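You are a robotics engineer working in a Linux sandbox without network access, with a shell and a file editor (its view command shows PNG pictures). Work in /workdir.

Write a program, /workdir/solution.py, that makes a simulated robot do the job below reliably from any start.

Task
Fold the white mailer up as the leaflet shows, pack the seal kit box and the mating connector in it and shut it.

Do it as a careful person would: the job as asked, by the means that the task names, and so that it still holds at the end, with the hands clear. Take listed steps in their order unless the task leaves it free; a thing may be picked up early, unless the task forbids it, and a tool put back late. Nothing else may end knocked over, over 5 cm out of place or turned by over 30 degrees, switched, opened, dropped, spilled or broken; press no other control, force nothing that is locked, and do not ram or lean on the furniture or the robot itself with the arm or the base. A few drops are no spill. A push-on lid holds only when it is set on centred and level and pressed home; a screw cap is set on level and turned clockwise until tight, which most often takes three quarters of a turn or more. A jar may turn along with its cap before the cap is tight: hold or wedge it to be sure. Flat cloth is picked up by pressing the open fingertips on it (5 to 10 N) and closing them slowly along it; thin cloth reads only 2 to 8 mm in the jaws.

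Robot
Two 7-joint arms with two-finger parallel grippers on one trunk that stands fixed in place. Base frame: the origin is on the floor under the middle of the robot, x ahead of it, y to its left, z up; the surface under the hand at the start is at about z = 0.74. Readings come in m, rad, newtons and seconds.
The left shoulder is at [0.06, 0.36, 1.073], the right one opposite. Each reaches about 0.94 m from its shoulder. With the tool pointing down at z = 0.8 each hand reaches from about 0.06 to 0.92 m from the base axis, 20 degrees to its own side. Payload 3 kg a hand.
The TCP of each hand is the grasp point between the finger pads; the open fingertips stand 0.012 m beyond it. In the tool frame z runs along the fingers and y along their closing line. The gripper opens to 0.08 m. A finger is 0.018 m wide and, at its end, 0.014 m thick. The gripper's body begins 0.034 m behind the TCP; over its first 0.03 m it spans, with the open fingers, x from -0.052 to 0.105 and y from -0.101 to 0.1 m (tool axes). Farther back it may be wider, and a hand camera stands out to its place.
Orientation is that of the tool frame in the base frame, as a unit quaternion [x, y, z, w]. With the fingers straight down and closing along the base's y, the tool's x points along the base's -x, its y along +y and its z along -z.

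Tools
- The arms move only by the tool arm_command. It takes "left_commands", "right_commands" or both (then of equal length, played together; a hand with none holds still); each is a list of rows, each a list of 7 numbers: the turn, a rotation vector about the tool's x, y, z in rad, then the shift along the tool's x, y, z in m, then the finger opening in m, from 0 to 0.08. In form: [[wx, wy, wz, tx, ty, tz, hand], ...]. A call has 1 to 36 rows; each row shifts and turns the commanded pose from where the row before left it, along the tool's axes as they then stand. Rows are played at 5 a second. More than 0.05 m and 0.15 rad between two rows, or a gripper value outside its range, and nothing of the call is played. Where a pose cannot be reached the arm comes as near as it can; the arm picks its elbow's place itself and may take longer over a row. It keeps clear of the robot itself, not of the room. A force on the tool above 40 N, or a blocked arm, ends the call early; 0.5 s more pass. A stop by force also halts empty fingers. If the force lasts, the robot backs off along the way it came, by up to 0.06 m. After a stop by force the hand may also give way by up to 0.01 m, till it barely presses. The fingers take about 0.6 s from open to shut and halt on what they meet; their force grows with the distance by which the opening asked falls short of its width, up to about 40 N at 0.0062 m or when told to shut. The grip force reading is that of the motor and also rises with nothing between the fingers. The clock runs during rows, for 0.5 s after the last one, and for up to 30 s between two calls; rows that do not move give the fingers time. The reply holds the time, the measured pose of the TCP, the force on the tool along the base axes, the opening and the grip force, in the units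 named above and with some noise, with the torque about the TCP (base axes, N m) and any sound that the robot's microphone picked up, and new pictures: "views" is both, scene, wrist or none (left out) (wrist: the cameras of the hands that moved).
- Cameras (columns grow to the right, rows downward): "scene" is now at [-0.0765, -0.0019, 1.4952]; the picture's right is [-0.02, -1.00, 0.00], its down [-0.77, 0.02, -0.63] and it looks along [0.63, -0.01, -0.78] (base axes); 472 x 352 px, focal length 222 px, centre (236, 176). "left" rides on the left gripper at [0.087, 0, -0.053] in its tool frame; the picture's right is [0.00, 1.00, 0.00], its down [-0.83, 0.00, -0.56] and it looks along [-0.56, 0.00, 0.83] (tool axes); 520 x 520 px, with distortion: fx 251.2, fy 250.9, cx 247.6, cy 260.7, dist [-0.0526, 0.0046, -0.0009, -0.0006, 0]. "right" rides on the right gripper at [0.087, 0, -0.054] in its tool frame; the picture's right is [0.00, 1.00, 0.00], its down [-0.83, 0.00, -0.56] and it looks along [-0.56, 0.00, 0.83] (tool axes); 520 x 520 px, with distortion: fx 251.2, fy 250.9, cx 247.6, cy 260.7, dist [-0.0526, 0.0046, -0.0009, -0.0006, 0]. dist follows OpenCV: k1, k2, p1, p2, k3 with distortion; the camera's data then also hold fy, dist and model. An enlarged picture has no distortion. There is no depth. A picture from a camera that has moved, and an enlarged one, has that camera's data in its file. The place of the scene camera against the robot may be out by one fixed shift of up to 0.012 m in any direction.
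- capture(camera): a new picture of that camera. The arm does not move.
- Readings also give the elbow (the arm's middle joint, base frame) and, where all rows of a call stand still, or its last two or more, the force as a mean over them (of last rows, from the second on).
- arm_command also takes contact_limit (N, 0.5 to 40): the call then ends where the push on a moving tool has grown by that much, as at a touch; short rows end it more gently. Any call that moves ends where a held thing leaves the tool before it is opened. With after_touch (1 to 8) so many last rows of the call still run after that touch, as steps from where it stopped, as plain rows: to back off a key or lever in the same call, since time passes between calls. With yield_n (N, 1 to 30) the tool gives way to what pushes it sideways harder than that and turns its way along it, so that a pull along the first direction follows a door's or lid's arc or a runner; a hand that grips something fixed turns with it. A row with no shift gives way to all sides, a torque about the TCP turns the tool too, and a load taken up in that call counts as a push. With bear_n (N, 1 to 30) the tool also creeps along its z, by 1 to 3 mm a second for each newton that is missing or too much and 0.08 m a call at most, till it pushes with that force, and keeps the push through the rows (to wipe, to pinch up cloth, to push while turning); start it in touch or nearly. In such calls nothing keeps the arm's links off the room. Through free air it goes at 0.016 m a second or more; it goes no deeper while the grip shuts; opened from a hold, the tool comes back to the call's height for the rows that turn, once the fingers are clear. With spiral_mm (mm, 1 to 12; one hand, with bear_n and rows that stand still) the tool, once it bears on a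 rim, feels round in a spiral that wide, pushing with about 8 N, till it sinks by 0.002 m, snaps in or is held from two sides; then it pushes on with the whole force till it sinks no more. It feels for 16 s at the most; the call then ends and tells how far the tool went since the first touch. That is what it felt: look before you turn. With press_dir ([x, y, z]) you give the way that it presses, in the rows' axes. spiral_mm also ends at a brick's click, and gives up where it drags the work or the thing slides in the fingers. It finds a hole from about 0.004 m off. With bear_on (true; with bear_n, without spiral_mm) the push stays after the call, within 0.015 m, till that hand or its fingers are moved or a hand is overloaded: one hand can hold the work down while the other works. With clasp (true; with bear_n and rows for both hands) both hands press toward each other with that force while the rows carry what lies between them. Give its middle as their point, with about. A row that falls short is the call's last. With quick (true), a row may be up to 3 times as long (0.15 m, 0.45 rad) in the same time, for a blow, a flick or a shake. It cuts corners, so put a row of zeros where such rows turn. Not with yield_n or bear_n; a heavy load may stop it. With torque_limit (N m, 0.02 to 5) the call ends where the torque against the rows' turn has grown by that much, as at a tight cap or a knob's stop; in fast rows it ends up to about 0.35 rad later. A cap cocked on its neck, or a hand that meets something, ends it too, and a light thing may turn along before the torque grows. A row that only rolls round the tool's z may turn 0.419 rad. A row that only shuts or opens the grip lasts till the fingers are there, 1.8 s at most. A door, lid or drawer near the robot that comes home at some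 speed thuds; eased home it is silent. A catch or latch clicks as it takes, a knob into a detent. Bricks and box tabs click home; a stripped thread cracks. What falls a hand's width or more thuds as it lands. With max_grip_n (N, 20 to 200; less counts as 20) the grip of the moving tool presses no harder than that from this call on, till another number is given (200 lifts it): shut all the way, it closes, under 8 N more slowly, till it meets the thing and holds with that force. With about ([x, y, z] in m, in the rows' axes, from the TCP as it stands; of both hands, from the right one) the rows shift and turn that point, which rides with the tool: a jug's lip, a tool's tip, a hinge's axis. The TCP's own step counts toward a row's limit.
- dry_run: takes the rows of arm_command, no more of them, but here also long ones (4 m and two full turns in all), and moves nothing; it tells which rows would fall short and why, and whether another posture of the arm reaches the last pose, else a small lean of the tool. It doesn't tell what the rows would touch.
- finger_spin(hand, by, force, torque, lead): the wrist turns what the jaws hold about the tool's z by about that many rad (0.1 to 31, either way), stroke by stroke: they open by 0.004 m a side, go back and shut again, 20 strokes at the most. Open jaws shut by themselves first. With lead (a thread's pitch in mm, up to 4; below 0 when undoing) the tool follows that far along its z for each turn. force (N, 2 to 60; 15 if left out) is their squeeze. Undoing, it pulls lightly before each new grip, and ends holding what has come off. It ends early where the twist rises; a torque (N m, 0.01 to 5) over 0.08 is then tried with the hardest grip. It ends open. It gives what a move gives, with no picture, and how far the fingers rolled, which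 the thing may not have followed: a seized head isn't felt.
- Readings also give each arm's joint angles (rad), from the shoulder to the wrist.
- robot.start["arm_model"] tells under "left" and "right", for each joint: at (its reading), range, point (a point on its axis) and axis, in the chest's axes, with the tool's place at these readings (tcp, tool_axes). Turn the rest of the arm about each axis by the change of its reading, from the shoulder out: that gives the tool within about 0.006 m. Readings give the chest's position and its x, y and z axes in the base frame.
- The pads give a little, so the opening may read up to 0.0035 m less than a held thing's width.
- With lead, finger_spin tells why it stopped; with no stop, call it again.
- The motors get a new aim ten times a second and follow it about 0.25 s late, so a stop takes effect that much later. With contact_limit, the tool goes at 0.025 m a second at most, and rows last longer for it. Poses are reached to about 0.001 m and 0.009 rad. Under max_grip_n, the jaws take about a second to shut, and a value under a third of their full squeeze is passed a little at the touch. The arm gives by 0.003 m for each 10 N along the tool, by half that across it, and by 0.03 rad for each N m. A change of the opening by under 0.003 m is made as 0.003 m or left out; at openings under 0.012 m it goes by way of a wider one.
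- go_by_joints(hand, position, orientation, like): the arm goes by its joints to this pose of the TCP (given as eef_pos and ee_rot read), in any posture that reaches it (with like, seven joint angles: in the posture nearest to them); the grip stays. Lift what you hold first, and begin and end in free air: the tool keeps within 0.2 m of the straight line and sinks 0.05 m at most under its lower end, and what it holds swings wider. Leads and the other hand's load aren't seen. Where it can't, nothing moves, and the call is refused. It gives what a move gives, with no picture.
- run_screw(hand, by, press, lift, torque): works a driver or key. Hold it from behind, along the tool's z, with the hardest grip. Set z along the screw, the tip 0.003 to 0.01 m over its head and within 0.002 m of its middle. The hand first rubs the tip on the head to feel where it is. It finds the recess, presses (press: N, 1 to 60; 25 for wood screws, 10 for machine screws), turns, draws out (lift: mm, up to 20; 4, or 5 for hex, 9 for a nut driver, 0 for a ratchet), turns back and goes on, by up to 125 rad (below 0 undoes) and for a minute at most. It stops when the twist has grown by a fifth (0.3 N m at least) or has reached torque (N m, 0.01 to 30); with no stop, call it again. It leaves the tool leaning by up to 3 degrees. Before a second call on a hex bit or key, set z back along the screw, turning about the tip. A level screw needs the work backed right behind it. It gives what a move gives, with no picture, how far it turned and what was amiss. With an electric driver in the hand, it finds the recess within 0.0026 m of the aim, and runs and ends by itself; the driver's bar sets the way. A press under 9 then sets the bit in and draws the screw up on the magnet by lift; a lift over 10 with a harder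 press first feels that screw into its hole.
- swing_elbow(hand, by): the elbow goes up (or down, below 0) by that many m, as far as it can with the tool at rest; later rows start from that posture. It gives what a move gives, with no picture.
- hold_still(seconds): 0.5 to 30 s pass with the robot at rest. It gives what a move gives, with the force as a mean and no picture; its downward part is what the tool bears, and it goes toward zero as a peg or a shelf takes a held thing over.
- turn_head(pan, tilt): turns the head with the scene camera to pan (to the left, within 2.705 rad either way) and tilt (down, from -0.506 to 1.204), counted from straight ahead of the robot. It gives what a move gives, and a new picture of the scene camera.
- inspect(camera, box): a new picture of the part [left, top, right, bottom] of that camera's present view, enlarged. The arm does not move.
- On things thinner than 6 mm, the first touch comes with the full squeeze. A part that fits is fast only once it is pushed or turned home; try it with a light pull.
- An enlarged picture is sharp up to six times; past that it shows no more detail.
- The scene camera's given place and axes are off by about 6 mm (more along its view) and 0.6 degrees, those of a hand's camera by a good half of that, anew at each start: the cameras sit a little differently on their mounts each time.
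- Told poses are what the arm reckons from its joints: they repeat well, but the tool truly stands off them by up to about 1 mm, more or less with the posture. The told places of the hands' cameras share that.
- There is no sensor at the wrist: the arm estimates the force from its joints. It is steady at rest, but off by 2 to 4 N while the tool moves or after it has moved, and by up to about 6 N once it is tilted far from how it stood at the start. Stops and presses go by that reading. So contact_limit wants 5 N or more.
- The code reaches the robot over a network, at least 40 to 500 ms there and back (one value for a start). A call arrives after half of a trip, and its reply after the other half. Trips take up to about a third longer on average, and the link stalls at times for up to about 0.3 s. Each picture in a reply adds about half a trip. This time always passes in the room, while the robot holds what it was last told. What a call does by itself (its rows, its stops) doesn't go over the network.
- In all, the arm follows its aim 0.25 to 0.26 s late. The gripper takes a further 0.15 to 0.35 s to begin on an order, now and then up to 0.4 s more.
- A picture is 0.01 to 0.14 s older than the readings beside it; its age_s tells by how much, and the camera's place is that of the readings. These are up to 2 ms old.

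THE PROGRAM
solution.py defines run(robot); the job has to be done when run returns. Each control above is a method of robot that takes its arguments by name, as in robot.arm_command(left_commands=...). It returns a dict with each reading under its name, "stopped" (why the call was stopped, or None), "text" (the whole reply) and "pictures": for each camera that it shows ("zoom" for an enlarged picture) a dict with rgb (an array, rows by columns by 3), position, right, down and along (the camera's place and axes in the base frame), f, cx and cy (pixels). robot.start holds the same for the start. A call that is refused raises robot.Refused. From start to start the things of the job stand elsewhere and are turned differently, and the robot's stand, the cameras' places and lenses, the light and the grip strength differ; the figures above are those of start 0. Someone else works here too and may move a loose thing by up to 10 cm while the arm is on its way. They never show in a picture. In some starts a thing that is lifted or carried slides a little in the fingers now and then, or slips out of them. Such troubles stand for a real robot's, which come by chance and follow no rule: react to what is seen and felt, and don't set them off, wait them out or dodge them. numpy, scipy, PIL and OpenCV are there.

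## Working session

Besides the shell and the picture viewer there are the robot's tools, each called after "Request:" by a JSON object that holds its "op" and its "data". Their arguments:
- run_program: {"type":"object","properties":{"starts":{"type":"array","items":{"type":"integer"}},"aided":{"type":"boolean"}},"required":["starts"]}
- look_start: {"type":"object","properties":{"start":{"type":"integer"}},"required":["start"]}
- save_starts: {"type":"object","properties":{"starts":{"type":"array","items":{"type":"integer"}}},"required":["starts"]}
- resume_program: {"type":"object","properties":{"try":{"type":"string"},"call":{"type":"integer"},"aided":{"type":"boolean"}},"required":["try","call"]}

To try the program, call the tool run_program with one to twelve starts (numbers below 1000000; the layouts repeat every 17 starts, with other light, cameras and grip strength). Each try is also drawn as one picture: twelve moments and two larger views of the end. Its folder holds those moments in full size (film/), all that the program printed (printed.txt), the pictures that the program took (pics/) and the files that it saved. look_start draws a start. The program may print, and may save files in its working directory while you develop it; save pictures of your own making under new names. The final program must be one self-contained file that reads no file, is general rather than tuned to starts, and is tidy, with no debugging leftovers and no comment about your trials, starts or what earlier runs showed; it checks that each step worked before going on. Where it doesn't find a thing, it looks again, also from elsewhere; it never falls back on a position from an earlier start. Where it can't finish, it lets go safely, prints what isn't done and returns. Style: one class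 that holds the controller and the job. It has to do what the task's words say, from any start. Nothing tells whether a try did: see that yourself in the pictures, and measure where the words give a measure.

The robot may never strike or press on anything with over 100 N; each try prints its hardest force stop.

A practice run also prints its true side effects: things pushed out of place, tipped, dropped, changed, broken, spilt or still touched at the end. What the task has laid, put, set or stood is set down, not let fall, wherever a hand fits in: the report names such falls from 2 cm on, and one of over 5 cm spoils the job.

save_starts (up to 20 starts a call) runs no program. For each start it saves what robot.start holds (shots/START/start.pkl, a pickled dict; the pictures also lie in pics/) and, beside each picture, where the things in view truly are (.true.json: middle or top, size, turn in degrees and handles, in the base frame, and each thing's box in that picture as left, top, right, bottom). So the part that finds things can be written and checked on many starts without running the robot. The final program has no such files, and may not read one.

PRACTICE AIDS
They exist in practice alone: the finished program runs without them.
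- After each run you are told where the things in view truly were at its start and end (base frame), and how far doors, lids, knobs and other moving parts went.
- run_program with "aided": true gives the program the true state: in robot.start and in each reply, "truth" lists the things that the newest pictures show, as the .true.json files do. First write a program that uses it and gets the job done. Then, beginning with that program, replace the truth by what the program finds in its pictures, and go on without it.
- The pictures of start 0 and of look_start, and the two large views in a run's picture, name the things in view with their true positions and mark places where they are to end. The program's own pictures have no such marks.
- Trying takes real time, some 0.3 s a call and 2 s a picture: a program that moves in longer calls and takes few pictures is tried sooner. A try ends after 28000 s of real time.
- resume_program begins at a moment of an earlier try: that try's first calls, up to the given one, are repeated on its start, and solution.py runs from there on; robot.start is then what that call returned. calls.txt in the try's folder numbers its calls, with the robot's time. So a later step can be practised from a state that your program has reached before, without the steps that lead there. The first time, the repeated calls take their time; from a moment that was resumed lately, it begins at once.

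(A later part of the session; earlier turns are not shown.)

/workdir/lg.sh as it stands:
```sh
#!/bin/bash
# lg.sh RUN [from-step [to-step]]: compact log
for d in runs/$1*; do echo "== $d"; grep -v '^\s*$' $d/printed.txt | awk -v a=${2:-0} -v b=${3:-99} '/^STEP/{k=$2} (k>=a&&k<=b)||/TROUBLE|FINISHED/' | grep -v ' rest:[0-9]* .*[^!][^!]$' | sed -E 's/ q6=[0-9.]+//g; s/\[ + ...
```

Request:
{"op": "run_program", "data": {"starts": [1,9,0,8,10,13,15,16], "aided": true}}

```text
start 1: the program ran to its end; ended at 912 s after 260 calls; force stops 0; side effects: none; picture: runs/060_start1/film.png
truly, at the start (base frame, m): white mailer middle [0.403, -0.111, 0.741], turned -113.0 degrees; seal kit box middle [0.353, 0.234, 0.749], turned -49.0 degrees; white mailer inside top [0.406, -0.113, 0.743], turned -113.0 degrees; mating connector middle [0.379, -0.422, 0.75], turned 90.0 degrees; white mailer left inner wall middle [0.479, 0.065, 0.741], turned to 0.0 degrees (shut 90.0, open 0.0); white mailer left wall top middle [0.465, 0.033, 0.741], turned to 0.0 degrees (shut 90.0, open 0.0); white mailer left outer wall middle [0.451, 0.0, 0.741], turned to -0.0 degrees (shut 90.0, open 0.0); white mailer left back ear middle [0.524, -0.045, 0.741], turned to 0.0 degrees (shut 90.0, open 0.0); white mailer left front ear middle [0.368, 0.022, 0.741], turned to -0.0 degrees (shut 90.0, open 0.0); white mailer left lid wing middle [0.6, -0.087, 0.741], turned to 0.0 degrees (shut 90.0, open 0.0); white mailer back wall middle [0.482, -0.146, 0.741], turned to -0.0 degrees (shut 90.0, open 0.0); white mailer front wall middle [0.324, -0.077, 0.741], turned to 0.0 degrees (shut 90.0, open 0.0); white mailer lid middle [0.56, -0.18, 0.741], turned to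 -0.0 degrees (shut 90.0, open 0.0); white mailer right back ear middle [0.438, -0.245, 0.741], turned to 0.0 degrees (shut 90.0, open 0.0); white mailer right lid wing middle [0.52, -0.272, 0.741], turned to 0.0 degrees (shut 90.0, open 0.0); white mailer right wall top middle [0.34, -0.255, 0.741], turned to 0.0 degrees (shut 90.0, open 0.0)
truly, at the end (base frame, m): white mailer middle [0.507, 0.005, 0.741], turned -176.0 degrees; seal kit box middle [0.525, 0.003, 0.752], turned -85.0 degrees; white mailer inside top [0.508, 0.001, 0.743], turned -176.0 degrees; white mailer front wall middle [0.503, 0.06, 0.774], turned to 89.2 degrees (shut 90.0, open 0.0); white mailer tuck flap middle [0.504, 0.057, 0.773], turned to 88.3 degrees (shut 90.0, open 0.0); white mailer back wall middle [0.511, -0.048, 0.774], turned to 91.2 degrees (shut 90.0, open 0.0); white mailer right back ear middle [0.425, -0.03, 0.772], turned to 89.5 degrees (shut 90.0, open 0.0); white mailer right front ear middle [0.42, 0.029, 0.773], turned to 89.5 degrees (shut 90.0, open 0.0); white mailer left front ear middle [0.59, 0.042, 0.773], turned to 89.5 degrees (shut 90.0, open 0.0); white mailer lid middle [0.507, 0.005, 0.804], turned to 91.4 degrees (shut 90.0, open 0.0); white mailer right wall top middle [0.422, -0.001, 0.807], turned to 89.4 degrees (shut 90.0, open 0.0); white mailer left wall top middle [0.592, 0.012, 0.807], turned to 90.3 degrees (shut 90.0, open 0.0); white mailer right lid wing middle [0.434, -0.001, 0.78], turned to 98.1 degrees (shut 90.0, open 0.0); white mailer right inner wall middle [0.426, -0.001, 0.775], turned to 90.0 degrees (shut 90.0, open 0.0); white mailer left lid wing middle [0.581, 0.009, 0.781], turned to 98.3 degrees (shut 90.0, open 0.0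); white mailer right outer wall middle [0.419, -0.001, 0.774], turned to 89.6 degrees (shut 90.0, open 0.0)
truly, parts that move: white mailer left inner wall turns from 90 (shut) to 0 (open) degrees: 0 at the start, 0 to 98.8 on the way, 89 at the end; white mailer left wall top turns from 90 (shut) to 0 (open) degrees: 0 at the start, -0.3 to 99.1 on the way, 90.3 at the end; white mailer left outer wall turns from 90 (shut) to 0 (open) degrees: -0 at the start, -0 to 90.4 on the way, 89.6 at the end; white mailer left back ear turns from 90 (shut) to 0 (open) degrees: 0 at the start, -5.2 to 152.1 on the way, 89.5 at the end; white mailer left front ear turns from 90 (shut) to 0 (open) degrees: -0 at the start, -0 to 151.9 on the way, 89.5 at the end; white mailer left lid wing turns from 90 (shut) to 0 (open) degrees: 0 at the start, 0 to 163.9 on the way, 98.3 at the end; white mailer back wall turns from 90 (shut) to 0 (open) degrees: -0 at the start, -0 to 138.2 on the way, 91.2 at the end; white mailer front wall turns from 90 (shut) to 0 (open) degrees: 0 at the start, 0 to 130.4 on the way, 89.2 at the end

start 9: the program ran to its end; ended at 846 s after 259 calls; force stops 0; side effects: none; picture: runs/060_start9/film.png
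truly, at the start (base frame, m): white mailer middle [0.559, -0.041, 0.741], turned 156.0 degrees; seal kit box middle [0.507, 0.239, 0.749], turned -98.0 degrees; white mailer inside top [0.558, -0.045, 0.743], turned 156.0 degrees; mating connector middle [0.665, -0.336, 0.75], turned 25.0 degrees; white mailer left lid wing middle [0.582, -0.239, 0.741], turned to 0.0 degrees (shut 90.0, open 0.0); white mailer tuck flap middle [0.456, -0.272, 0.741], turned to -0.0 degrees (shut 90.0, open 0.0); white mailer right front ear middle [0.495, 0.081, 0.741], turned to -0.0 degrees (shut 90.0, open 0.0); white mailer lid middle [0.489, -0.198, 0.741], turned to -0.0 degrees (shut 90.0, open 0.0); white mailer left back ear middle [0.624, -0.163, 0.741], turned to 0.0 degrees (shut 90.0, open 0.0); white mailer front wall middle [0.594, 0.038, 0.741], turned to 0.0 degrees (shut 90.0, open 0.0); white mailer right outer wall middle [0.449, 0.008, 0.741], turned to -0.0 degrees (shut 90.0, open 0.0); white mailer right wall top middle [0.416, 0.023, 0.741], turned to 0.0 degrees (shut 90.0, open 0.0); white mailer back wall middle [0.524, -0.12, 0.741], turned to -0.0 degrees (shut 90.0, open 0.0); white mailer right inner wall middle [0.384, 0.037, 0.741], turned to 0.0 degrees (shut 90.0, open 0.0); white mailer right lid wing middle [0.397, -0.156, 0.741], turned to 0.0 degrees (shut 90.0, open 0.0); white mailer left outer wall middle [0.67, -0.09, 0.741], turned to -0.0 degrees (shut 90.0, open 0.0)
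truly, at the end (base frame, m): white mailer middle [0.509, 0.002, 0.741], turned -176.0 degrees; seal kit box middle [0.529, 0.0, 0.752], turned -86.0 degrees; white mailer inside top [0.51, -0.002, 0.743], turned -176.0 degrees; white mailer front wall middle [0.506, 0.056, 0.774], turned to 89.2 degrees (shut 90.0, open 0.0); white mailer tuck flap middle [0.506, 0.053, 0.773], turned to 88.2 degrees (shut 90.0, open 0.0); white mailer back wall middle [0.513, -0.052, 0.774], turned to 91.1 degrees (shut 90.0, open 0.0); white mailer right back ear middle [0.427, -0.034, 0.772], turned to 89.5 degrees (shut 90.0, open 0.0); white mailer right front ear middle [0.422, 0.026, 0.773], turned to 89.5 degrees (shut 90.0, open 0.0); white mailer left front ear middle [0.592, 0.038, 0.773], turned to 89.5 degrees (shut 90.0, open 0.0); white mailer lid middle [0.509, 0.001, 0.804], turned to 91.4 degrees (shut 90.0, open 0.0); white mailer right wall top middle [0.424, -0.004, 0.807], turned to 89.2 degrees (shut 90.0, open 0.0); white mailer right lid wing middle [0.436, -0.005, 0.78], turned to 97.9 degrees (shut 90.0, open 0.0); white mailer left wall top middle [0.594, 0.008, 0.806], turned to 90.8 degrees (shut 90.0, open 0.0); white mailer right inner wall middle [0.428, -0.004, 0.775], turned to 90.1 degrees (shut 90.0, open 0.0); white mailer right outer wall middle [0.421, -0.005, 0.774], turned to 89.6 degrees (shut 90.0, open 0.0); white mailer left lid wing middle [0.583, 0.006, 0.78], turned to 98.0 degrees (shut 90.0, open 0.0)
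truly, parts that move: white mailer left lid wing turns from 90 (shut) to 0 (open) degrees: 0 at the start, 0 to 163.4 on the way, 98 at the end; white mailer tuck flap turns from 90 (shut) to 0 (open) degrees: -0 at the start, -0 to 113.7 on the way, 88.2 at the end; white mailer right front ear turns from 90 (shut) to 0 (open) degrees: -0 at the start, -0 to 150.1 on the way, 89.5 at the end; white mailer lid turns from 90 (shut) to 0 (open) degrees: -0 at the start, -4.4 to 91.4 on the way, 91.4 at the end; white mailer left back ear turns from 90 (shut) to 0 (open) degrees: 0 at the start, -5.4 to 151.9 on the way, 89.5 at the end; white mailer front wall turns from 90 (shut) to 0 (open) degrees: 0 at the start, -0.6 to 129.7 on the way, 89.2 at the end; white mailer right outer wall turns from 90 (shut) to 0 (open) degrees: -0 at the start, -0 to 90.4 on the way, 89.6 at the end; white mailer right wall top turns from 90 (shut) to 0 (open) degrees: 0 at the start, 0 to 90.5 on the way, 89.2 at the end

start 0: the program ran to its end; ended at 919 s after 311 calls; force stops 0; side effects: none; picture: runs/060_start0/film.png
truly, at the start (base frame, m): white mailer middle [0.517, -0.047, 0.741], turned -128.0 degrees; seal kit box middle [0.654, 0.233, 0.749], turned -156.0 degrees; white mailer inside top [0.52, -0.049, 0.743], turned -128.0 degrees; mating connector middle [0.448, -0.303, 0.75], turned 51.0 degrees; white mailer right lid wing middle [0.591, -0.231, 0.741], turned to 0.0 degrees (shut 90.0, open 0.0); white mailer right back ear middle [0.518, -0.185, 0.741], turned to 0.0 degrees (shut 90.0, open 0.0); white mailer lid middle [0.653, -0.151, 0.741], turned to -0.0 degrees (shut 90.0, open 0.0); white mailer tuck flap middle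 [0.717, -0.201, 0.741], turned to -0.0 degrees (shut 90.0, open 0.0); white mailer back wall middle [0.585, -0.1, 0.741], turned to -0.0 degrees (shut 90.0, open 0.0); white mailer right outer wall middle [0.443, -0.142, 0.741], turned to -0.0 degrees (shut 90.0, open 0.0); white mailer right wall top middle [0.421, -0.171, 0.741], turned to 0.0 degrees (shut 90.0, open 0.0); white mailer right inner wall middle [0.399, -0.199, 0.741], turned to 0.0 degrees (shut 90.0, open 0.0); white mailer left inner wall middle [0.634, 0.105, 0.741], turned to 0.0 degrees (shut 90.0, open 0.0); white mailer left wall top middle [0.613, 0.078, 0.741], turned to 0.0 degrees (shut 90.0, open 0.0); white mailer left front ear middle [0.516, 0.092, 0.741], turned to -0.0 degrees (shut 90.0, open 0.0); white mailer left lid wing middle [0.714, -0.071, 0.741], turned to 0.0 degrees (shut 90.0, open 0.0)
truly, at the end (base frame, m): white mailer middle [0.51, 0.003, 0.741], turned -173.0 degrees; seal kit box middle [0.527, 0.004, 0.752], turned 97.0 degrees; white mailer inside top [0.511, -0.001, 0.743], turned -173.0 degrees; white mailer front wall middle [0.504, 0.057, 0.774], turned to 89.2 degrees (shut 90.0, open 0.0); white mailer tuck flap middle [0.504, 0.054, 0.773], turned to 88.3 degrees (shut 90.0, open 0.0); white mailer back wall middle [0.517, -0.05, 0.774], turned to 91.2 degrees (shut 90.0, open 0.0); white mailer right back ear middle [0.429, -0.036, 0.772], turned to 89.5 degrees (shut 90.0, open 0.0); white mailer left front ear middle [0.591, 0.044, 0.773], turned to 89.5 degrees (shut 90.0, open 0.0); white mailer right wall top middle [0.426, -0.007, 0.807], turned to 88.9 degrees (shut 90.0, open 0.0); white mailer right front ear middle [0.422, 0.023, 0.773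], turned to 89.5 degrees (shut 90.0, open 0.0); white mailer lid middle [0.51, 0.003, 0.804], turned to 91.4 degrees (shut 90.0, open 0.0); white mailer left wall top middle [0.595, 0.013, 0.807], turned to 89.7 degrees (shut 90.0, open 0.0); white mailer right lid wing middle [0.437, -0.007, 0.78], turned to 97.6 degrees (shut 90.0, open 0.0); white mailer right inner wall middle [0.43, -0.006, 0.775], turned to 90.4 degrees (shut 90.0, open 0.0); white mailer right outer wall middle [0.423, -0.007, 0.774], turned to 89.6 degrees (shut 90.0, open 0.0); white mailer left lid wing middle [0.584, 0.011, 0.78], turned to 96.6 degrees (shut 90.0, open 0.0)
truly, parts that move: white mailer right lid wing turns from 90 (shut) to 0 (open) degrees: 0 at the start, 0 to 163.1 on the way, 97.6 at the end; white mailer right back ear turns from 90 (shut) to 0 (open) degrees: 0 at the start, -1.3 to 144.5 on the way, 89.5 at the end; white mailer lid turns from 90 (shut) to 0 (open) degrees: -0 at the start, -4.7 to 91.4 on the way, 91.4 at the end; white mailer tuck flap turns from 90 (shut) to 0 (open) degrees: -0 at the start, -0 to 112.2 on the way, 88.3 at the end; white mailer back wall turns from 90 (shut) to 0 (open) degrees: -0 at the start, -0 to 138.2 on the way, 91.2 at the end; white mailer right outer wall turns from 90 (shut) to 0 (open) degrees: -0 at the start, -0 to 90.4 on the way, 89.6 at the end; white mailer right wall top turns from 90 (shut) to 0 (open) degrees: 0 at the start, 0 to 90.3 on the way, 88.9 at the end; white mailer right inner wall turns from 90 (shut) to 0 (open) degrees: 0 at the start, 0 to 121.6 on the way, 90.4 at the end

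start 8: the program ran to its end; ended at 868 s after 264 calls; force stops 0; side effects: none; picture: runs/060_start8/film.png
truly, at the start (base frame, m): white mailer middle [0.473, -0.089, 0.741], turned -131.0 degrees; seal kit box middle [0.631, 0.18, 0.749], turned 18.0 degrees; white mailer inside top [0.476, -0.092, 0.743], turned -131.0 degrees; mating connector middle [0.483, -0.378, 0.75], turned -103.0 degrees; white mailer right lid wing middle [0.535, -0.278, 0.741], turned to 0.0 degrees (shut 90.0, open 0.0); white mailer right back ear middle [0.465, -0.227, 0.741], turned to 0.0 degrees (shut 90.0, open 0.0); white mailer right outer wall middle [0.393, -0.181, 0.741], turned to -0.0 degrees (shut 90.0, open 0.0); white mailer left inner wall middle [0.599, 0.055, 0.741], turned to 0.0 degrees (shut 90.0, open 0.0); white mailer right wall top middle [0.369, -0.207, 0.741], turned to 0.0 degrees (shut 90.0, open 0.0); white mailer lid middle [0.602, -0.203, 0.741], turned to -0.0 degrees (shut 90.0, open 0.0); white mailer back wall middle [0.538, -0.147, 0.741], turned to -0.0 degrees (shut 90.0, open 0.0); white mailer right inner wall middle [0.346, -0.234, 0.741], turned to 0.0 degrees (shut 90.0, open 0.0); mailer leaflet middle [0.904, 0.029, 0.873], turned -79.0 degrees; white mailer left wall top middle [0.576, 0.028, 0.741], turned to 0.0 degrees (shut 90.0, open 0.0); white mailer tuck flap middle [0.663, -0.256, 0.741], turned to -0.0 degrees (shut 90.0, open 0.0); white mailer left outer wall middle [0.553, 0.002, 0.741], turned to -0.0 degrees (shut 90.0, open 0.0)
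truly, at the end (base frame, m): white mailer middle [0.507, 0.002, 0.741], turned -176.0 degrees; seal kit box middle [0.527, 0.0, 0.752], turned -87.0 degrees; white mailer inside top [0.508, -0.002, 0.743], turned -176.0 degrees; white mailer front wall middle [0.504, 0.056, 0.774], turned to 89.2 degrees (shut 90.0, open 0.0); white mailer tuck flap middle [0.504, 0.053, 0.773], turned to 88.2 degrees (shut 90.0, open 0.0); white mailer back wall middle [0.511, -0.051, 0.774], turned to 91.2 degrees (shut 90.0, open 0.0); white mailer right back ear middle [0.425, -0.033, 0.772], turned to 89.5 degrees (shut 90.0, open 0.0); white mailer right front ear middle [0.42, 0.027, 0.773], turned to 89.5 degrees (shut 90.0, open 0.0); white mailer left front ear middle [0.59, 0.038, 0.773], turned to 89.5 degrees (shut 90.0, open 0.0); white mailer right wall top middle [0.422, -0.004, 0.807], turned to 88.9 degrees (shut 90.0, open 0.0); white mailer lid middle [0.507, 0.002, 0.804], turned to 91.4 degrees (shut 90.0, open 0.0); white mailer right lid wing middle [0.433, -0.004, 0.78], turned to 95.9 degrees (shut 90.0, open 0.0); white mailer left wall top middle [0.592, 0.008, 0.807], turned to 88.6 degrees (shut 90.0, open 0.0); white mailer right inner wall middle [0.426, -0.003, 0.775], turned to 90.5 degrees (shut 90.0, open 0.0); white mailer right outer wall middle [0.419, -0.004, 0.774], turned to 89.6 degrees (shut 90.0, open 0.0); white mailer left lid wing middle [0.583, 0.006, 0.78], turned to 93.3 degrees (shut 90.0, open 0.0)
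truly, parts that move: white mailer right lid wing turns from 90 (shut) to 0 (open) degrees: 0 at the start, -1.4 to 161.8 on the way, 95.9 at the end; white mailer right back ear turns from 90 (shut) to 0 (open) degrees: 0 at the start, -1.2 to 143.2 on the way, 89.5 at the end; white mailer right outer wall turns from 90 (shut) to 0 (open) degrees: -0 at the start, -0 to 90.4 on the way, 89.6 at the end; white mailer left inner wall turns from 90 (shut) to 0 (open) degrees: 0 at the start, 0 to 105.3 on the way, 90.7 at the end; white mailer right wall top turns from 90 (shut) to 0 (open) degrees: 0 at the start, 0 to 91.1 on the way, 88.9 at the end; white mailer lid turns from 90 (shut) to 0 (open) degrees: -0 at the start, -4.3 to 91.4 on the way, 91.4 at the end; white mailer back wall turns from 90 (shut) to 0 (open) degrees: -0 at the start, -0 to 138.3 on the way, 91.2 at the end; white mailer right inner wall turns from 90 (shut) to 0 (open) degrees: 0 at the start, 0 to 121.3 on the way, 90.5 at the end

start 10: the program ran to its end; ended at 701 s after 249 calls; force stops 0; side effects: none; picture: runs/060_start10/film.png
truly, at the start (base frame, m): white mailer middle [0.523, -0.175, 0.741], turned -121.0 degrees; seal kit box middle [0.505, 0.056, 0.749], turned 97.0 degrees; white mailer inside top [0.526, -0.177, 0.743], turned -121.0 degrees; mating connector middle [0.571, -0.587, 0.75], turned 96.0 degrees; white mailer left front ear middle [0.506, -0.038, 0.741], turned to -0.0 degrees (shut 90.0, open 0.0); white mailer right inner wall middle [0.423, -0.34, 0.741], turned to 0.0 degrees (shut 90.0, open 0.0); white mailer right wall top middle [0.442, -0.309, 0.741], turned to 0.0 degrees (shut 90.0, open 0.0); white mailer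 left outer wall middle [0.585, -0.072, 0.741], turned to -0.0 degrees (shut 90.0, open 0.0); white mailer left wall top middle [0.604, -0.041, 0.741], turned to 0.0 degrees (shut 90.0, open 0.0); white mailer left inner wall middle [0.622, -0.011, 0.741], turned to 0.0 degrees (shut 90.0, open 0.0); white mailer front wall middle [0.449, -0.131, 0.741], turned to 0.0 degrees (shut 90.0, open 0.0); white mailer right outer wall middle [0.46, -0.279, 0.741], turned to -0.0 degrees (shut 90.0, open 0.0); white mailer right back ear middle [0.539, -0.312, 0.741], turned to 0.0 degrees (shut 90.0, open 0.0); white mailer right front ear middle [0.394, -0.224, 0.741], turned to -0.0 degrees (shut 90.0, open 0.0); white mailer left back ear middle [0.652, -0.126, 0.741], turned to 0.0 degrees (shut 90.0, open 0.0); white mailer right lid wing middle [0.617, -0.35, 0.741], turned to 0.0 degrees (shut 90.0, open 0.0)
truly, at the end (base frame, m): white mailer middle [0.519, 0.021, 0.741], turned -90.0 degrees; seal kit box middle [0.519, 0.035, 0.752], turned -180.0 degrees; white mailer inside top [0.523, 0.021, 0.743], turned -90.0 degrees; mating connector middle [0.571, -0.587, 0.75], turned 96.0 degrees; white mailer left lid wing middle [0.574, 0.122, 0.859], turned to 0.1 degrees (shut 90.0, open 0.0); white mailer left wall top middle [0.519, 0.106, 0.806], turned to 90.9 degrees (shut 90.0, open 0.0); white mailer left outer wall middle [0.519, 0.11, 0.774], turned to 89.6 degrees (shut 90.0, open 0.0); white mailer left front ear middle [0.489, 0.106, 0.773], turned to 89.5 degrees (shut 90.0, open 0.0); white mailer left inner wall middle [0.519, 0.103, 0.774], turned to 88.5 degrees (shut 90.0, open 0.0); sealed carton middle [1.08, -0.62, 0.82], turned -87.0 degrees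; white mailer tuck flap middle [0.573, 0.021, 0.94], turned to 1.3 degrees (shut 90.0, open 0.0); white mailer lid middle [0.574, 0.021, 0.859], turned to 0.3 degrees (shut 90.0, open 0.0); white mailer front wall middle [0.465, 0.021, 0.774], turned to 89.2 degrees (shut 90.0, open 0.0); mailer leaflet middle [0.969, -0.15, 0.873], turned -86.0 degrees; white mailer back wall middle [0.573, 0.021, 0.774], turned to 89.8 degrees (shut 90.0, open 0.0); white mailer right wall top middle [0.519, -0.064, 0.807], turned to 89.5 degrees (shut 90.0, open 0.0)
truly, parts that move: white mailer left front ear turns from 90 (shut) to 0 (open) degrees: -0 at the start, -0 to 150.9 on the way, 89.5 at the end; white mailer right inner wall turns from 90 (shut) to 0 (open) degrees: 0 at the start, 0 to 122.8 on the way, 89.9 at the end; white mailer right wall top turns from 90 (shut) to 0 (open) degrees: 0 at the start, 0 to 90.7 on the way, 89.5 at the end; white mailer left outer wall turns from 90 (shut) to 0 (open) degrees: -0 at the start, -0 to 90.4 on the way, 89.6 at the end; white mailer left wall top turns from 90 (shut) to 0 (open) degrees: 0 at the start, -0.3 to 99.2 on the way, 90.9 at the end; white mailer left inner wall turns from 90 (shut) to 0 (open) degrees: 0 at the start, 0 to 107.2 on the way, 88.5 at the end; white mailer front wall turns from 90 (shut) to 0 (open) degrees: 0 at the start, 0 to 130.2 on the way, 89.2 at the end; white mailer right outer wall turns from 90 (shut) to 0 (open) degrees: -0 at the start, -0 to 90.4 on the way, 89.6 at the end

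start 13: the program ran to its end; ended at 822 s after 265 calls; force stops 0; side effects: none; picture: runs/060_start13/film.png
truly, at the start (base frame, m): white mailer middle [0.474, -0.081, 0.741], turned 52.0 degrees; seal kit box middle [0.341, 0.354, 0.749], turned 179.0 degrees; white mailer inside top [0.471, -0.078, 0.743], turned 52.0 degrees; mating connector middle [0.398, -0.351, 0.75], turned -45.0 degrees; white mailer right inner wall middle [0.591, 0.071, 0.741], turned to 0.0 degrees (shut 90.0, open 0.0); white mailer right wall top middle [0.57, 0.044, 0.741], turned to 0.0 degrees (shut 90.0, open 0.0); white mailer right back ear middle [0.473, 0.058, 0.741], turned to 0.0 degrees (shut 90.0, open 0.0); white mailer right outer wall middle [0.548, 0.015, 0.741], turned to -0.0 degrees (shut 90.0, open 0.0); white mailer right lid wing middle [0.4, 0.104, 0.741], turned to 0.0 degrees (shut 90.0, open 0.0); white mailer right front ear middle [0.608, -0.046, 0.741], turned to -0.0 degrees (shut 90.0, open 0.0); white mailer back wall middle [0.405, -0.028, 0.741], turned to -0.0 degrees (shut 90.0, open 0.0); white mailer left front ear middle [0.475, -0.219, 0.741], turned to -0.0 degrees (shut 90.0, open 0.0); white mailer lid middle [0.338, 0.024, 0.741], turned to -0.0 degrees (shut 90.0, open 0.0); mailer leaflet middle [0.843, -0.029, 0.873], turned -94.0 degrees; white mailer front wall middle [0.542, -0.133, 0.741], turned to 0.0 degrees (shut 90.0, open 0.0); white mailer tuck flap middle [0.274, 0.074, 0.741], turned to -0.0 degrees (shut 90.0, open 0.0)
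truly, at the end (base frame, m): white mailer middle [0.509, 0.006, 0.741], turned -175.0 degrees; seal kit box middle [0.526, 0.002, 0.752], turned 96.0 degrees; white mailer inside top [0.509, 0.002, 0.743], turned -175.0 degrees; white mailer front wall middle [0.504, 0.06, 0.774], turned to 89.2 degrees (shut 90.0, open 0.0); white mailer tuck flap middle [0.504, 0.057, 0.773], turned to 88.3 degrees (shut 90.0, open 0.0); white mailer back wall middle [0.513, -0.048, 0.774], turned to 91.2 degrees (shut 90.0, open 0.0); white mailer right back ear middle [0.426, -0.031, 0.772], turned to 89.5 degrees (shut 90.0, open 0.0); white mailer left front ear middle [0.591, 0.044, 0.773], turned to 89.5 degrees (shut 90.0, open 0.0); white mailer right front ear middle [0.421, 0.028, 0.773], turned to 89.5 degrees (shut 90.0, open 0.0); white mailer lid middle [0.509, 0.005, 0.804], turned to 91.4 degrees (shut 90.0, open 0.0); white mailer right wall top middle [0.424, -0.002, 0.807], turned to 88.7 degrees (shut 90.0, open 0.0); white mailer left wall top middle [0.593, 0.013, 0.807], turned to 89.7 degrees (shut 90.0, open 0.0); white mailer right lid wing middle [0.434, -0.002, 0.78], turned to 95.5 degrees (shut 90.0, open 0.0); white mailer left lid wing middle [0.583, 0.011, 0.78], turned to 95.4 degrees (shut 90.0, open 0.0); white mailer right inner wall middle [0.427, -0.002, 0.775], turned to 90.7 degrees (shut 90.0, open 0.0); white mailer right outer wall middle [0.42, -0.002, 0.774], turned to 89.6 degrees (shut 90.0, open 0.0)
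truly, parts that move: white mailer right inner wall turns from 90 (shut) to 0 (open) degrees: 0 at the start, 0 to 120.9 on the way, 90.7 at the end; white mailer right wall top turns from 90 (shut) to 0 (open) degrees: 0 at the start, -0.3 to 90.1 on the way, 88.7 at the end; white mailer right back ear turns from 90 (shut) to 0 (open) degrees: 0 at the start, -5.2 to 145.9 on the way, 89.5 at the end; white mailer right outer wall turns from 90 (shut) to 0 (open) degrees: -0 at the start, -0 to 90.4 on the way, 89.6 at the end; white mailer right lid wing turns from 90 (shut) to 0 (open) degrees: 0 at the start, -1.4 to 161.6 on the way, 95.5 at the end; white mailer right front ear turns from 90 (shut) to 0 (open) degrees: -0 at the start, -0 to 150.3 on the way, 89.5 at the end; white mailer back wall turns from 90 (shut) to 0 (open) degrees: -0 at the start, -0 to 138.2 on the way, 91.2 at the end; white mailer left front ear turns from 90 (shut) to 0 (open) degrees: -0 at the start, -0 to 152.8 on the way, 89.5 at the end

start 15: the program ran to its end; ended at 899 s after 262 calls; force stops 0; side effects: none; picture: runs/060_start15/film.png
truly, at the start (base frame, m): white mailer middle [0.589, -0.096, 0.741], turned -84.0 degrees; seal kit box middle [0.46, 0.204, 0.749], turned 83.0 degrees; white mailer inside top [0.593, -0.095, 0.743], turned -84.0 degrees; mating connector middle [0.658, -0.402, 0.75], turned 49.0 degrees; white mailer right front ear middle [0.516, -0.213, 0.741], turned to -0.0 degrees (shut 90.0, open 0.0); white mailer right inner wall middle [0.609, -0.287, 0.741], turned to 0.0 degrees (shut 90.0, open 0.0); white mailer left inner wall middle [0.568, 0.095, 0.741], turned to 0.0 degrees (shut 90.0, open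 0.0); white mailer right wall top middle [0.606, -0.252, 0.741], turned to 0.0 degrees (shut 90.0, open 0.0); white mailer left wall top middle [0.572, 0.06, 0.741], turned to 0.0 degrees (shut 90.0, open 0.0); white mailer right outer wall middle [0.602, -0.216, 0.741], turned to -0.0 degrees (shut 90.0, open 0.0); white mailer left outer wall middle [0.576, 0.025, 0.741], turned to -0.0 degrees (shut 90.0, open 0.0); white mailer left front ear middle [0.492, 0.003, 0.741], turned to -0.0 degrees (shut 90.0, open 0.0); white mailer front wall middle [0.503, -0.105, 0.741], turned to 0.0 degrees (shut 90.0, open 0.0); white mailer left back ear middle [0.662, 0.022, 0.741], turned to 0.0 degrees (shut 90.0, open 0.0); white mailer right back ear middle [0.685, -0.195, 0.741], turned to 0.0 degrees (shut 90.0, open 0.0); white mailer left lid wing middle [0.748, 0.023, 0.741], turned to 0.0 degrees (shut 90.0, open 0.0)
truly, at the end (base frame, m): white mailer middle [0.509, 0.005, 0.741], turned -176.0 degrees; seal kit box middle [0.525, 0.004, 0.752], turned 94.0 degrees; white mailer inside top [0.509, 0.001, 0.743], turned -176.0 degrees; white mailer front wall middle [0.505, 0.059, 0.774], turned to 89.2 degrees (shut 90.0, open 0.0); white mailer tuck flap middle [0.505, 0.056, 0.773], turned to 88.2 degrees (shut 90.0, open 0.0); white mailer back wall middle [0.512, -0.049, 0.774], turned to 91.2 degrees (shut 90.0, open 0.0); white mailer right back ear middle [0.426, -0.031, 0.772], turned to 89.5 degrees (shut 90.0, open 0.0); white mailer right front ear middle [0.422, 0.029, 0.773], turned to 89.5 degrees (shut 90.0, open 0.0); white mailer left front ear middle [0.591, 0.041, 0.773], turned to 89.5 degrees (shut 90.0, open 0.0); white mailer lid middle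 [0.509, 0.004, 0.804], turned to 91.4 degrees (shut 90.0, open 0.0); white mailer right wall top middle [0.424, -0.001, 0.807], turned to 88.9 degrees (shut 90.0, open 0.0); white mailer left wall top middle [0.594, 0.01, 0.807], turned to 89.6 degrees (shut 90.0, open 0.0); white mailer right lid wing middle [0.435, -0.002, 0.78], turned to 98.3 degrees (shut 90.0, open 0.0); white mailer right inner wall middle [0.427, -0.001, 0.775], turned to 90.5 degrees (shut 90.0, open 0.0); white mailer left lid wing middle [0.583, 0.008, 0.78], turned to 96.6 degrees (shut 90.0, open 0.0); white mailer right outer wall middle [0.42, -0.001, 0.774], turned to 89.6 degrees (shut 90.0, open 0.0)
truly, parts that move: white mailer right front ear turns from 90 (shut) to 0 (open) degrees: -0 at the start, -0 to 151.2 on the way, 89.5 at the end; white mailer right inner wall turns from 90 (shut) to 0 (open) degrees: 0 at the start, 0 to 119.9 on the way, 90.5 at the end; white mailer left inner wall turns from 90 (shut) to 0 (open) degrees: 0 at the start, 0 to 106 on the way, 89.8 at the end; white mailer right wall top turns from 90 (shut) to 0 (open) degrees: 0 at the start, -0.3 to 90.2 on the way, 88.9 at the end; white mailer left wall top turns from 90 (shut) to 0 (open) degrees: 0 at the start, 0 to 99.2 on the way, 89.6 at the end; white mailer right outer wall turns from 90 (shut) to 0 (open) degrees: -0 at the start, -0 to 90.3 on the way, 89.6 at the end; white mailer left outer wall turns from 90 (shut) to 0 (open) degrees: -0 at the start, -0 to 90.4 on the way, 89.6 at the end; white mailer left front ear turns from 90 (shut) to 0 (open) degrees: -0 at the start, -0 to 152.5 on the way, 89.5 at the end

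start 16: the program ran to its end; ended at 837 s after 251 calls; force stops 1, the hardest at 40 N; side effects: none; picture: runs/060_start16/film.png
truly, at the start (base frame, m): white mailer middle [0.495, -0.163, 0.741], turned -99.0 degrees; seal kit box middle [0.39, 0.157, 0.749], turned -41.0 degrees; white mailer inside top [0.499, -0.163, 0.743], turned -99.0 degrees; mating connector middle [0.532, -0.467, 0.75], turned 95.0 degrees; white mailer left back ear middle [0.595, -0.068, 0.741], turned to 0.0 degrees (shut 90.0, open 0.0); white mailer left lid wing middle [0.68, -0.09, 0.741], turned to 0.0 degrees (shut 90.0, open 0.0); white mailer left inner wall middle [0.524, 0.027, 0.741], turned to 0.0 degrees (shut 90.0, open 0.0); white mailer right inner wall middle [0.465, -0.353, 0.741], turned to 0.0 degrees (shut 90.0, open 0.0); white mailer left wall top middle [0.519, -0.008, 0.741], turned to 0.0 degrees (shut 90.0, open 0.0); white mailer right wall top middle [0.47, -0.318, 0.741], turned to 0.0 degrees (shut 90.0, open 0.0); white mailer left outer wall middle [0.513, -0.043, 0.741], turned to -0.0 degrees (shut 90.0, open 0.0); mailer leaflet middle [0.892, -0.111, 0.873], turned -89.0 degrees; white mailer right outer wall middle [0.476, -0.282, 0.741], turned to -0.0 degrees (shut 90.0, open 0.0); white mailer right front ear middle [0.394, -0.257, 0.741], turned to -0.0 degrees (shut 90.0, open 0.0); white mailer lid middle [0.664, -0.189, 0.741], turned to -0.0 degrees (shut 90.0, open 0.0); white mailer back wall middle [0.58, -0.176, 0.741], turned to -0.0 degrees (shut 90.0, open 0.0)
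truly, at the end (base frame, m): white mailer middle [0.511, 0.003, 0.741], turned -173.0 degrees; seal kit box middle [0.527, 0.001, 0.752], turned -84.0 degrees; white mailer inside top [0.512, -0.001, 0.743], turned -173.0 degrees; white mailer front wall middle [0.505, 0.057, 0.774], turned to 89.3 degrees (shut 90.0, open 0.0); white mailer tuck flap middle [0.505, 0.054, 0.773], turned to 88.2 degrees (shut 90.0, open 0.0); white mailer back wall middle [0.517, -0.05, 0.774], turned to 91.1 degrees (shut 90.0, open 0.0); white mailer left front ear middle [0.592, 0.043, 0.773], turned to 89.5 degrees (shut 90.0, open 0.0); white mailer right wall top middle [0.426, -0.007, 0.807], turned to 88.1 degrees (shut 90.0, open 0.0); white mailer right front ear middle [0.423, 0.024, 0.773], turned to 89.5 degrees (shut 90.0, open 0.0); white mailer lid middle [0.511, 0.003, 0.804], turned to 91.4 degrees (shut 90.0, open 0.0); white mailer left wall top middle [0.596, 0.013, 0.807], turned to 90.1 degrees (shut 90.0, open 0.0); white mailer right lid wing middle [0.438, -0.007, 0.78], turned to 98.6 degrees (shut 90.0, open 0.0); white mailer right inner wall middle [0.43, -0.006, 0.775], turned to 91.3 degrees (shut 90.0, open 0.0); white mailer right outer wall middle [0.423, -0.007, 0.774], turned to 89.6 degrees (shut 90.0, open 0.0); white mailer left lid wing middle [0.585, 0.01, 0.78], turned to 96.9 degrees (shut 90.0, open 0.0); white mailer left inner wall middle [0.592, 0.013, 0.775], turned to 89.3 degrees (shut 90.0, open 0.0)
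truly, parts that move: white mailer left back ear turns from 90 (shut) to 0 (open) degrees: 0 at the start, -5 to 149.4 on the way, 89.5 at the end; white mailer left lid wing turns from 90 (shut) to 0 (open) degrees: 0 at the start, 0 to 161.8 on the way, 96.9 at the end; white mailer left inner wall turns from 90 (shut) to 0 (open) degrees: 0 at the start, 0 to 109.4 on the way, 89.3 at the end; white mailer right inner wall turns from 90 (shut) to 0 (open) degrees: 0 at the start, 0 to 120.7 on the way, 91.3 at the end; white mailer left wall top turns from 90 (shut) to 0 (open) degrees: 0 at the start, -0.3 to 99.1 on the way, 90.1 at the end; white mailer right wall top turns from 90 (shut) to 0 (open) degrees: 0 at the start, 0 to 89.4 on the way, 88.1 at the end; white mailer left outer wall turns from 90 (shut) to 0 (open) degrees: -0 at the start, -0 to 90.4 on the way, 89.6 at the end; white mailer right outer wall turns from 90 (shut) to 0 (open) degrees: -0 at the start, -0 to 90.4 on the way, 89.6 at the end
```

```bash
cd /workdir && for s in 0 1 8 9 10 13 15 16; do echo "== $s"; grep -E 'Trouble|TROUBLE|FINISHED|agree look|stopped in|out of reach|extra calls' runs/060_start$s/printed.txt | sed -E 's/ +/ /g; s/\|.*!!/!!/; s/; the commanded.*//' | cut -c1-190; done; echo; grep -h 'agree approach' runs/060*/printed.txt | awk '{print $3}' | sort | head -8 | tr '\n' ' '
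```

```text
== 0
 #38 [54] clear_space:599 r: e=[0 0 0] F=[-2 0 -2] g=15.1 z=29.4 !! stopped in row 6 (right hand): the held thing left the tool
Trouble in making room: a move ended early (stopped in row 6 (right hand): the held thing left the tool
Trouble in making room: the mating connector is not in the grip
 rest: extra calls 1
 rest: extra calls 2
 rest: extra calls 1
 rest: extra calls 1
 rest: extra calls 1
 #158 [426] fold_side_wall:815 r: e=[0 0 0] F=[-3 2 2] g=26.1 z=31.9 !! stopped in row 14 (right hand): the held thing left the tool
 rest: extra calls 1
 #186 [497] fold_ears:775 l: e=[0 0 0] F=[-4 -1 1] g=0.0 z=27.8 q=[ 0.4 0.6 0.2 2.4 0.6 -0.4 0.1] !! stopped in row 12 (left hand): the arm was blocked (arm near the other arm)
Trouble in folding the left side: a move ended early (stopped in row 12 (left hand): the arm was blocked (arm near the other arm)
 #187 [499] withdraw:1051 l: e=[0 0 0] F=[-3 -3 1] g=30.1 z=97.1 q=[ 0.5 0.3 0.2 2.5 0.7 -0.3 0.1] !! stopped in row 9 (left hand): the arm was blocked (arm near the other arm)
 rest: extra calls 1
 #213 [604] fold_side_wall:815 l: e=[0 0 0] F=[-3 -1 2] g=26.6 z=30.4 !! stopped in row 14 (left hand): the held thing left the tool
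 rest: extra calls 1
 rest: extra calls 1
 rest: extra calls 1
FINISHED
== 1
Trouble in making room: the seal kit box is not in the grip
 rest: extra calls 1
 rest: extra calls 1
 rest: extra calls 1
 rest: extra calls 1
 #114 [393] fold_side_wall:815 r: e=[0 0 0] F=[ 1 -1 2] g=25.6 z=33.5 !! stopped in row 14 (right hand): the held thing left the tool
 rest: extra calls 1
 #155 [545] fold_side_wall:815 l: e=[0 0 0] F=[ 0 -1 0] g=26.6 z=30.2 !! stopped in row 14 (left hand): the held thing left the tool
 #157 [550] fold_side_wall:822 l: e=[0 0 0] F=[0 1 0] g=14.2 z=29.0 !! heard: click, click stopped in row 2 (left hand): the held thing left the tool
 rest: extra calls 1
Trouble in packing the mating connector: the mating connector is not seen in the mailer
 rest: extra calls 1
 rest: extra calls 1
 rest: extra calls 2
FINISHED
== 8
 rest: extra calls 1
 rest: extra calls 1
 rest: extra calls 1
 #157 [515] fold_side_wall:815 l: e=[0 0 0] F=[-1 -4 1] g=25.7 z=30.4 !! stopped in row 14 (left hand): the held thing left the tool
 rest: extra calls 1
 rest: extra calls 1
 rest: extra calls 1
 rest: extra calls 1
 rest: extra calls 2
FINISHED
== 9
 rest: extra calls 1
 rest: extra calls 1
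 rest: extra calls 1
 rest: extra calls 1
 rest: extra calls 1
 rest: extra calls 1
 rest: extra calls 1
 rest: extra calls 2
FINISHED
== 10
 rest: extra calls 1
 #26 [49] lower:883 l: e=[0 0 0] F=[ 1 0 -1] g=46.4 z=7.8 !! stopped in row 5 (left hand): the force on the tool changed by as much as was asked
 rest: extra calls 1
 rest: extra calls 1
 rest: extra calls 1
 rest: extra calls 1
 rest: extra calls 1
 rest: extra calls 1
 #171 [568] pack:919 l: e=[0 0 0] F=[ 0 -1 -1] g=26.2 z=34.2 !! stopped in row 5 (left hand): the held thing left the tool
Trouble in packing the seal kit box: a move ended early (stopped in row 5 (left hand): the held thing left the tool
 #198 [620] pick:863 r: e=[0 0 0] F=[0 1 1] g=53.9 z=200.3 !! right hand out of reach, approached as far as the arm can: row 12 (row 12: the arm is stretched; short by 0.027 m and 0.087 rad)
 #199 [621] hand_views:324 r: e=[0 0 0] F=[0 0 1] g=53.9 z=199.6 !! right hand out of reach, approached as far as the arm can: row 1 (row 1: the arm is stretched; short by 0.034 m and 0.07 r
 #201 [622] hand_views:324 r: e=[0 0 0] F=[ 0 -1 1] g=53.9 z=198.7 !! right hand out of reach, approached as far as the arm can: row 1 (row 1: the arm is stretched; short by 0.037 m and 0.08
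 #203 [624] pick:872 r: e=[0 0 0] F=[-1 0 1] g=53.9 z=197.4 !! right hand out of reach, approached as far as the arm can: row 1 (row 1: the arm is stretched; short by 0.018 m and 0.035 rad)
Trouble in packing the mating connector: a move ended early (out of reach)
 #205 [630] withdraw:1051 r: e=[0 0 0] F=[0 1 1] g=79.9 z=208.7 !! right hand out of reach, approached as far as the arm can: row 4 (row 4: the arm is stretched; short by 0.009 m and 0.0 rad
 #209 [639] pick:863 r: e=[0 0 0] F=[1 1 1] g=53.9 z=199.6 !! right hand out of reach, approached as far as the arm can: row 13 (row 13: the arm is stretched; short by 0.035 m and 0.105 rad)
 #210 [640] hand_views:324 r: e=[0 0 0] F=[0 0 0] g=53.9 z=197.4 !! right hand out of reach, approached as far as the arm can: row 1 (row 1: the arm is stretched; short by 0.033 m and 0.087 
 #212 [642] hand_views:324 r: e=[0 0 0] F=[ 1 -2 1] g=53.9 z=196.5 !! right hand out of reach, approached as far as the arm can: row 1 (row 1: the arm is stretched; short by 0.037 m and 0.07
 #214 [644] pick:872 r: e=[0 0 0] F=[ 0 -1 1] g=53.9 z=196.0 !! right hand out of reach, approached as far as the arm can: row 1 (row 1: the arm is stretched; short by 0.018 m and 0.035 rad)
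Trouble in packing the mating connector: a move ended early (out of reach)
 #216 [649] withdraw:1051 r: e=[0 0 0] F=[ 1 -1 1] g=79.9 z=216.1 !! right hand out of reach, approached as far as the arm can: row 5 (row 5: the arm is stretched; short by 0.02 m and 0.0 ra
 rest: extra calls 1
 #221 [659] pick:863 r: e=[0 0 0] F=[ 1 -1 0] g=53.9 z=199.0 !! right hand out of reach, approached as far as the arm can: row 13 (row 13: the arm is stretched; short by 0.033 m and 0.105 ra
 #222 [660] hand_views:324 r: e=[0 0 0] F=[ 1 -1 2] g=53.9 z=198.2 !! right hand out of reach, approached as far as the arm can: row 1 (row 1: the arm is stretched; short by 0.034 m and 0.08
 #224 [662] hand_views:324 r: e=[0 0 0] F=[0 0 1] g=53.9 z=196.9 !! right hand out of reach, approached as far as the arm can: row 1 (row 1: the arm is stretched; short by 0.036 m and 0.07 r
 #226 [663] pick:872 r: e=[0 0 0] F=[0 0 0] g=53.9 z=194.7 !! right hand out of reach, approached as far as the arm can: row 1 (row 1: the arm is stretched; short by 0.016 m and 0.035 rad)
Trouble in packing the mating connector: a move ended early (out of reach)
 #228 [668] withdraw:1051 r: e=[0 0 0] F=[1 0 1] g=79.9 z=213.6 !! right hand out of reach, approached as far as the arm can: row 5 (row 5: the arm is stretched; short by 0.02 m and 0.0 rad)
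 #232 [677] pick:863 r: e=[0 0 0] F=[ 1 -1 1] g=53.9 z=199.7 !! right hand out of reach, approached as far as the arm can: row 13 (row 13: the arm is stretched; short by 0.034 m and 0.105 ra
 #233 [678] hand_views:324 r: e=[0 0 0] F=[ 1 -1 0] g=53.9 z=199.0 !! right hand out of reach, approached as far as the arm can: row 1 (row 1: the arm is stretched; short by 0.034 m and 0.08
 #235 [679] hand_views:324 r: e=[0 0 0] F=[1 0 0] g=53.9 z=197.8 !! right hand out of reach, approached as far as the arm can: row 1 (row 1: the arm is stretched; short by 0.037 m and 0.07 r
 #237 [681] pick:872 r: e=[0 0 0] F=[0 1 0] g=53.9 z=196.5 !! right hand out of reach, approached as far as the arm can: row 1 (row 1: the arm is stretched; short by 0.017 m and 0.035 rad)
Trouble in packing the mating connector: a move ended early (out of reach)
 #239 [686] withdraw:1051 r: e=[0 0 0] F=[0 0 0] g=79.9 z=206.6 !! right hand out of reach, approached as far as the arm can: row 4 (row 4: the arm is stretched; short by 0.009 m and 0.0 rad
 rest: extra calls 1
 #244 [696] pick:863 r: e=[0 0 0] F=[ 0 -1 1] g=53.9 z=200.0 !! right hand out of reach, approached as far as the arm can: row 13 (row 13: the arm is stretched; short by 0.034 m and 0.105 ra
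 #245 [697] hand_views:324 r: e=[0 0 0] F=[1 0 1] g=53.9 z=198.4 !! right hand out of reach, approached as far as the arm can: row 1 (row 1: the arm is stretched; short by 0.035 m and 0.087 
 #247 [699] hand_views:324 r: e=[0 0 0] F=[1 0 0] g=53.9 z=196.8 !! right hand out of reach, approached as far as the arm can: row 1 (row 1: the arm is stretched; short by 0.036 m and 0.07 r
 #249 [700] pick:872 r: e=[0 0 0] F=[1 0 0] g=53.9 z=195.4 !! right hand out of reach, approached as far as the arm can: row 1 (row 1: the arm is stretched; short by 0.017 m and 0.035 rad)
Trouble in packing the mating connector: a move ended early (out of reach)
TROUBLE gave up [ 0.2 -0.1 -0.3 2.6 0.6 0.9 -0.6] [-0.2 1.2 -0. 0.5 0.1 1.5 -1.4]
== 13
 #40 [59] lower:883 r: e=[0 0 0] F=[-2 0 2] g=19.9 z=6.5 !! stopped in row 5 (right hand): the force on the tool changed by as much as was asked
 rest: extra calls 1
 rest: extra calls 1
 rest: extra calls 1
 #112 [339] fold_side_wall:815 r: e=[0 0 0] F=[ 0 -1 2] g=25.5 z=31.3 !! stopped in row 14 (right hand): the held thing left the tool
 rest: extra calls 1
 rest: extra calls 1
Trouble in folding the right wing: the mailer has slid in the grip
 rest: extra calls 1
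 rest: extra calls 2
FINISHED
== 15
 rest: extra calls 1
 rest: extra calls 1
 rest: extra calls 1
 rest: extra calls 1
 rest: extra calls 1
 rest: extra calls 1
 rest: extra calls 1
 rest: extra calls 1
 rest: extra calls 2
Trouble in shutting the lid: not folded far enough (lid)
 rest: extra calls 1
FINISHED
== 16
 rest: extra calls 1
 rest: extra calls 1
 rest: extra calls 1
 rest: extra calls 1
 #107 [357] fold_side_wall:822 r: e=[0 0 0] F=[-1 0 2] g=29.4 z=25.8 !! stopped in row 5 (right hand): the force on the tool passed its limit at 40 N (the readings are from after the stop)
 rest: extra calls 1
 rest: extra calls 1
 #196 [595] lower:883 r: e=[0 0 0] F=[0 2 0] g=20.5 z=22.5 !! stopped in row 13 (right hand): the force on the tool changed by as much as was asked
 rest: extra calls 1
 rest: extra calls 2
FINISHED

0.67/180 0.69/155 0.72/150 0.72/151 0.72/153 0.72/178 0.73/156 0.78/212 
```

```bash
cd /workdir && W=170 ./lg.sh 060_start10 7 7 | head -24
```

```text
== runs/060_start10
STEP 7 packing the mating connector call 196 t=615
#197 spot mating connector scene [974.1 -519.9] [403.1 67.1 79.7] (0.75, 0, ([606.3, 52.1]))
 #198 [620] pick:863 r: e=[0 0 0] F=[0 1 1] g=53.9 z=200.3 | bw=90 fw=89 off(-1.8,-1.6,0.2) !! right hand out of reach, approached as far as the arm can: row 12 (row 12: 
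 #199 [621] hand_views:324 r: e=[0 0 0] F=[0 0 1] g=53.9 z=199.6 | bw=90 fw=89 off(-1.8,-1.6,0.2) !! right hand out of reach, approached as far as the arm can: row 1 (row
#200 spot mating connector right [977.5 -556.2] [406.5 30.8 84.8] (0.75, 0, ([606.3, 52.1]))
 #201 [622] hand_views:324 r: e=[0 0 0] F=[0 -1 1] g=53.9 z=198.7 | bw=90 fw=89 off(-1.8,-1.6,0.2) !! right hand out of reach, approached as far as the arm can: row 1 (ro
#202 spot mating connector right [977.3 -555.1] [406.3 31.9 85.1] (0.75, 0, ([606.3, 52.1]))
 #203 [624] pick:872 r: e=[0 0 0] F=[-1 0 1] g=53.9 z=197.4 | bw=90 fw=89 off(-1.8,-1.6,0.2) !! right hand out of reach, approached as far as the arm can: row 1 (row 1: t
Trouble in packing the mating connector: a move ended early (out of reach)
 #204 [628] withdraw:1051 l: e=[1 1 0] F=[2 -1 0] g=79.8 z=361.7 | off(-2.0,-1.6,0.2)
 #205 [630] withdraw:1051 r: e=[0 0 0] F=[0 1 1] g=79.9 z=208.7 | off(-2.0,-1.6,0.2) !! right hand out of reach, approached as far as the arm can: row 4 (row 4: the arm i
#207 look22 s7 0.85/311 moved=0.0 at=[520.6 19.4] -90 off(-1.9,-1.6,0.2) | 
#208 spot mating connector scene [974.6 -522.6] [403.6 64.4 -89.7] (0.75, 0, ([606.3, 52.1]))
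 #209 [639] pick:863 r: e=[0 0 0] F=[1 1 1] g=53.9 z=199.6 | bw=90 fw=89 off(-1.8,-1.6,0.2) !! right hand out of reach, approached as far as the arm can: row 13 (row 13: 
 #210 [640] hand_views:324 r: e=[0 0 0] F=[0 0 0] g=53.9 z=197.4 | bw=90 fw=89 off(-1.8,-1.6,0.2) !! right hand out of reach, approached as far as the arm can: row 1 (row
#211 spot mating connector right [977.3 -556. ] [406.3 31. 85.1] (0.75, 0, ([606.3, 52.1]))
 #212 [642] hand_views:324 r: e=[0 0 0] F=[1 -2 1] g=53.9 z=196.5 | bw=90 fw=89 off(-1.8,-1.6,0.2) !! right hand out of reach, approached as far as the arm can: row 1 (ro
#213 spot mating connector right [977.4 -556.6] [406.4 30.4 84.9] (0.75, 0, ([606.3, 52.1]))
 #214 [644] pick:872 r: e=[0 0 0] F=[0 -1 1] g=53.9 z=196.0 | bw=90 fw=89 off(-1.8,-1.6,0.2) !! right hand out of reach, approached as far as the arm can: row 1 (row 1: t
Trouble in packing the mating connector: a move ended early (out of reach)
 #215 [647] withdraw:1051 l: e=[0 0 1] F=[0 1 -1] g=79.8 z=362.8 | off(-2.0,-1.6,0.2)
 #216 [649] withdraw:1051 r: e=[0 0 0] F=[1 -1 1] g=79.9 z=216.1 | off(-2.0,-1.6,0.2) !! right hand out of reach, approached as far as the arm can: row 5 (row 5: the arm 
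#219 look23 s7 0.84/311 moved=0.0 at=[520.6 19.4] -90 off(-1.9,-1.6,0.2) | 
```

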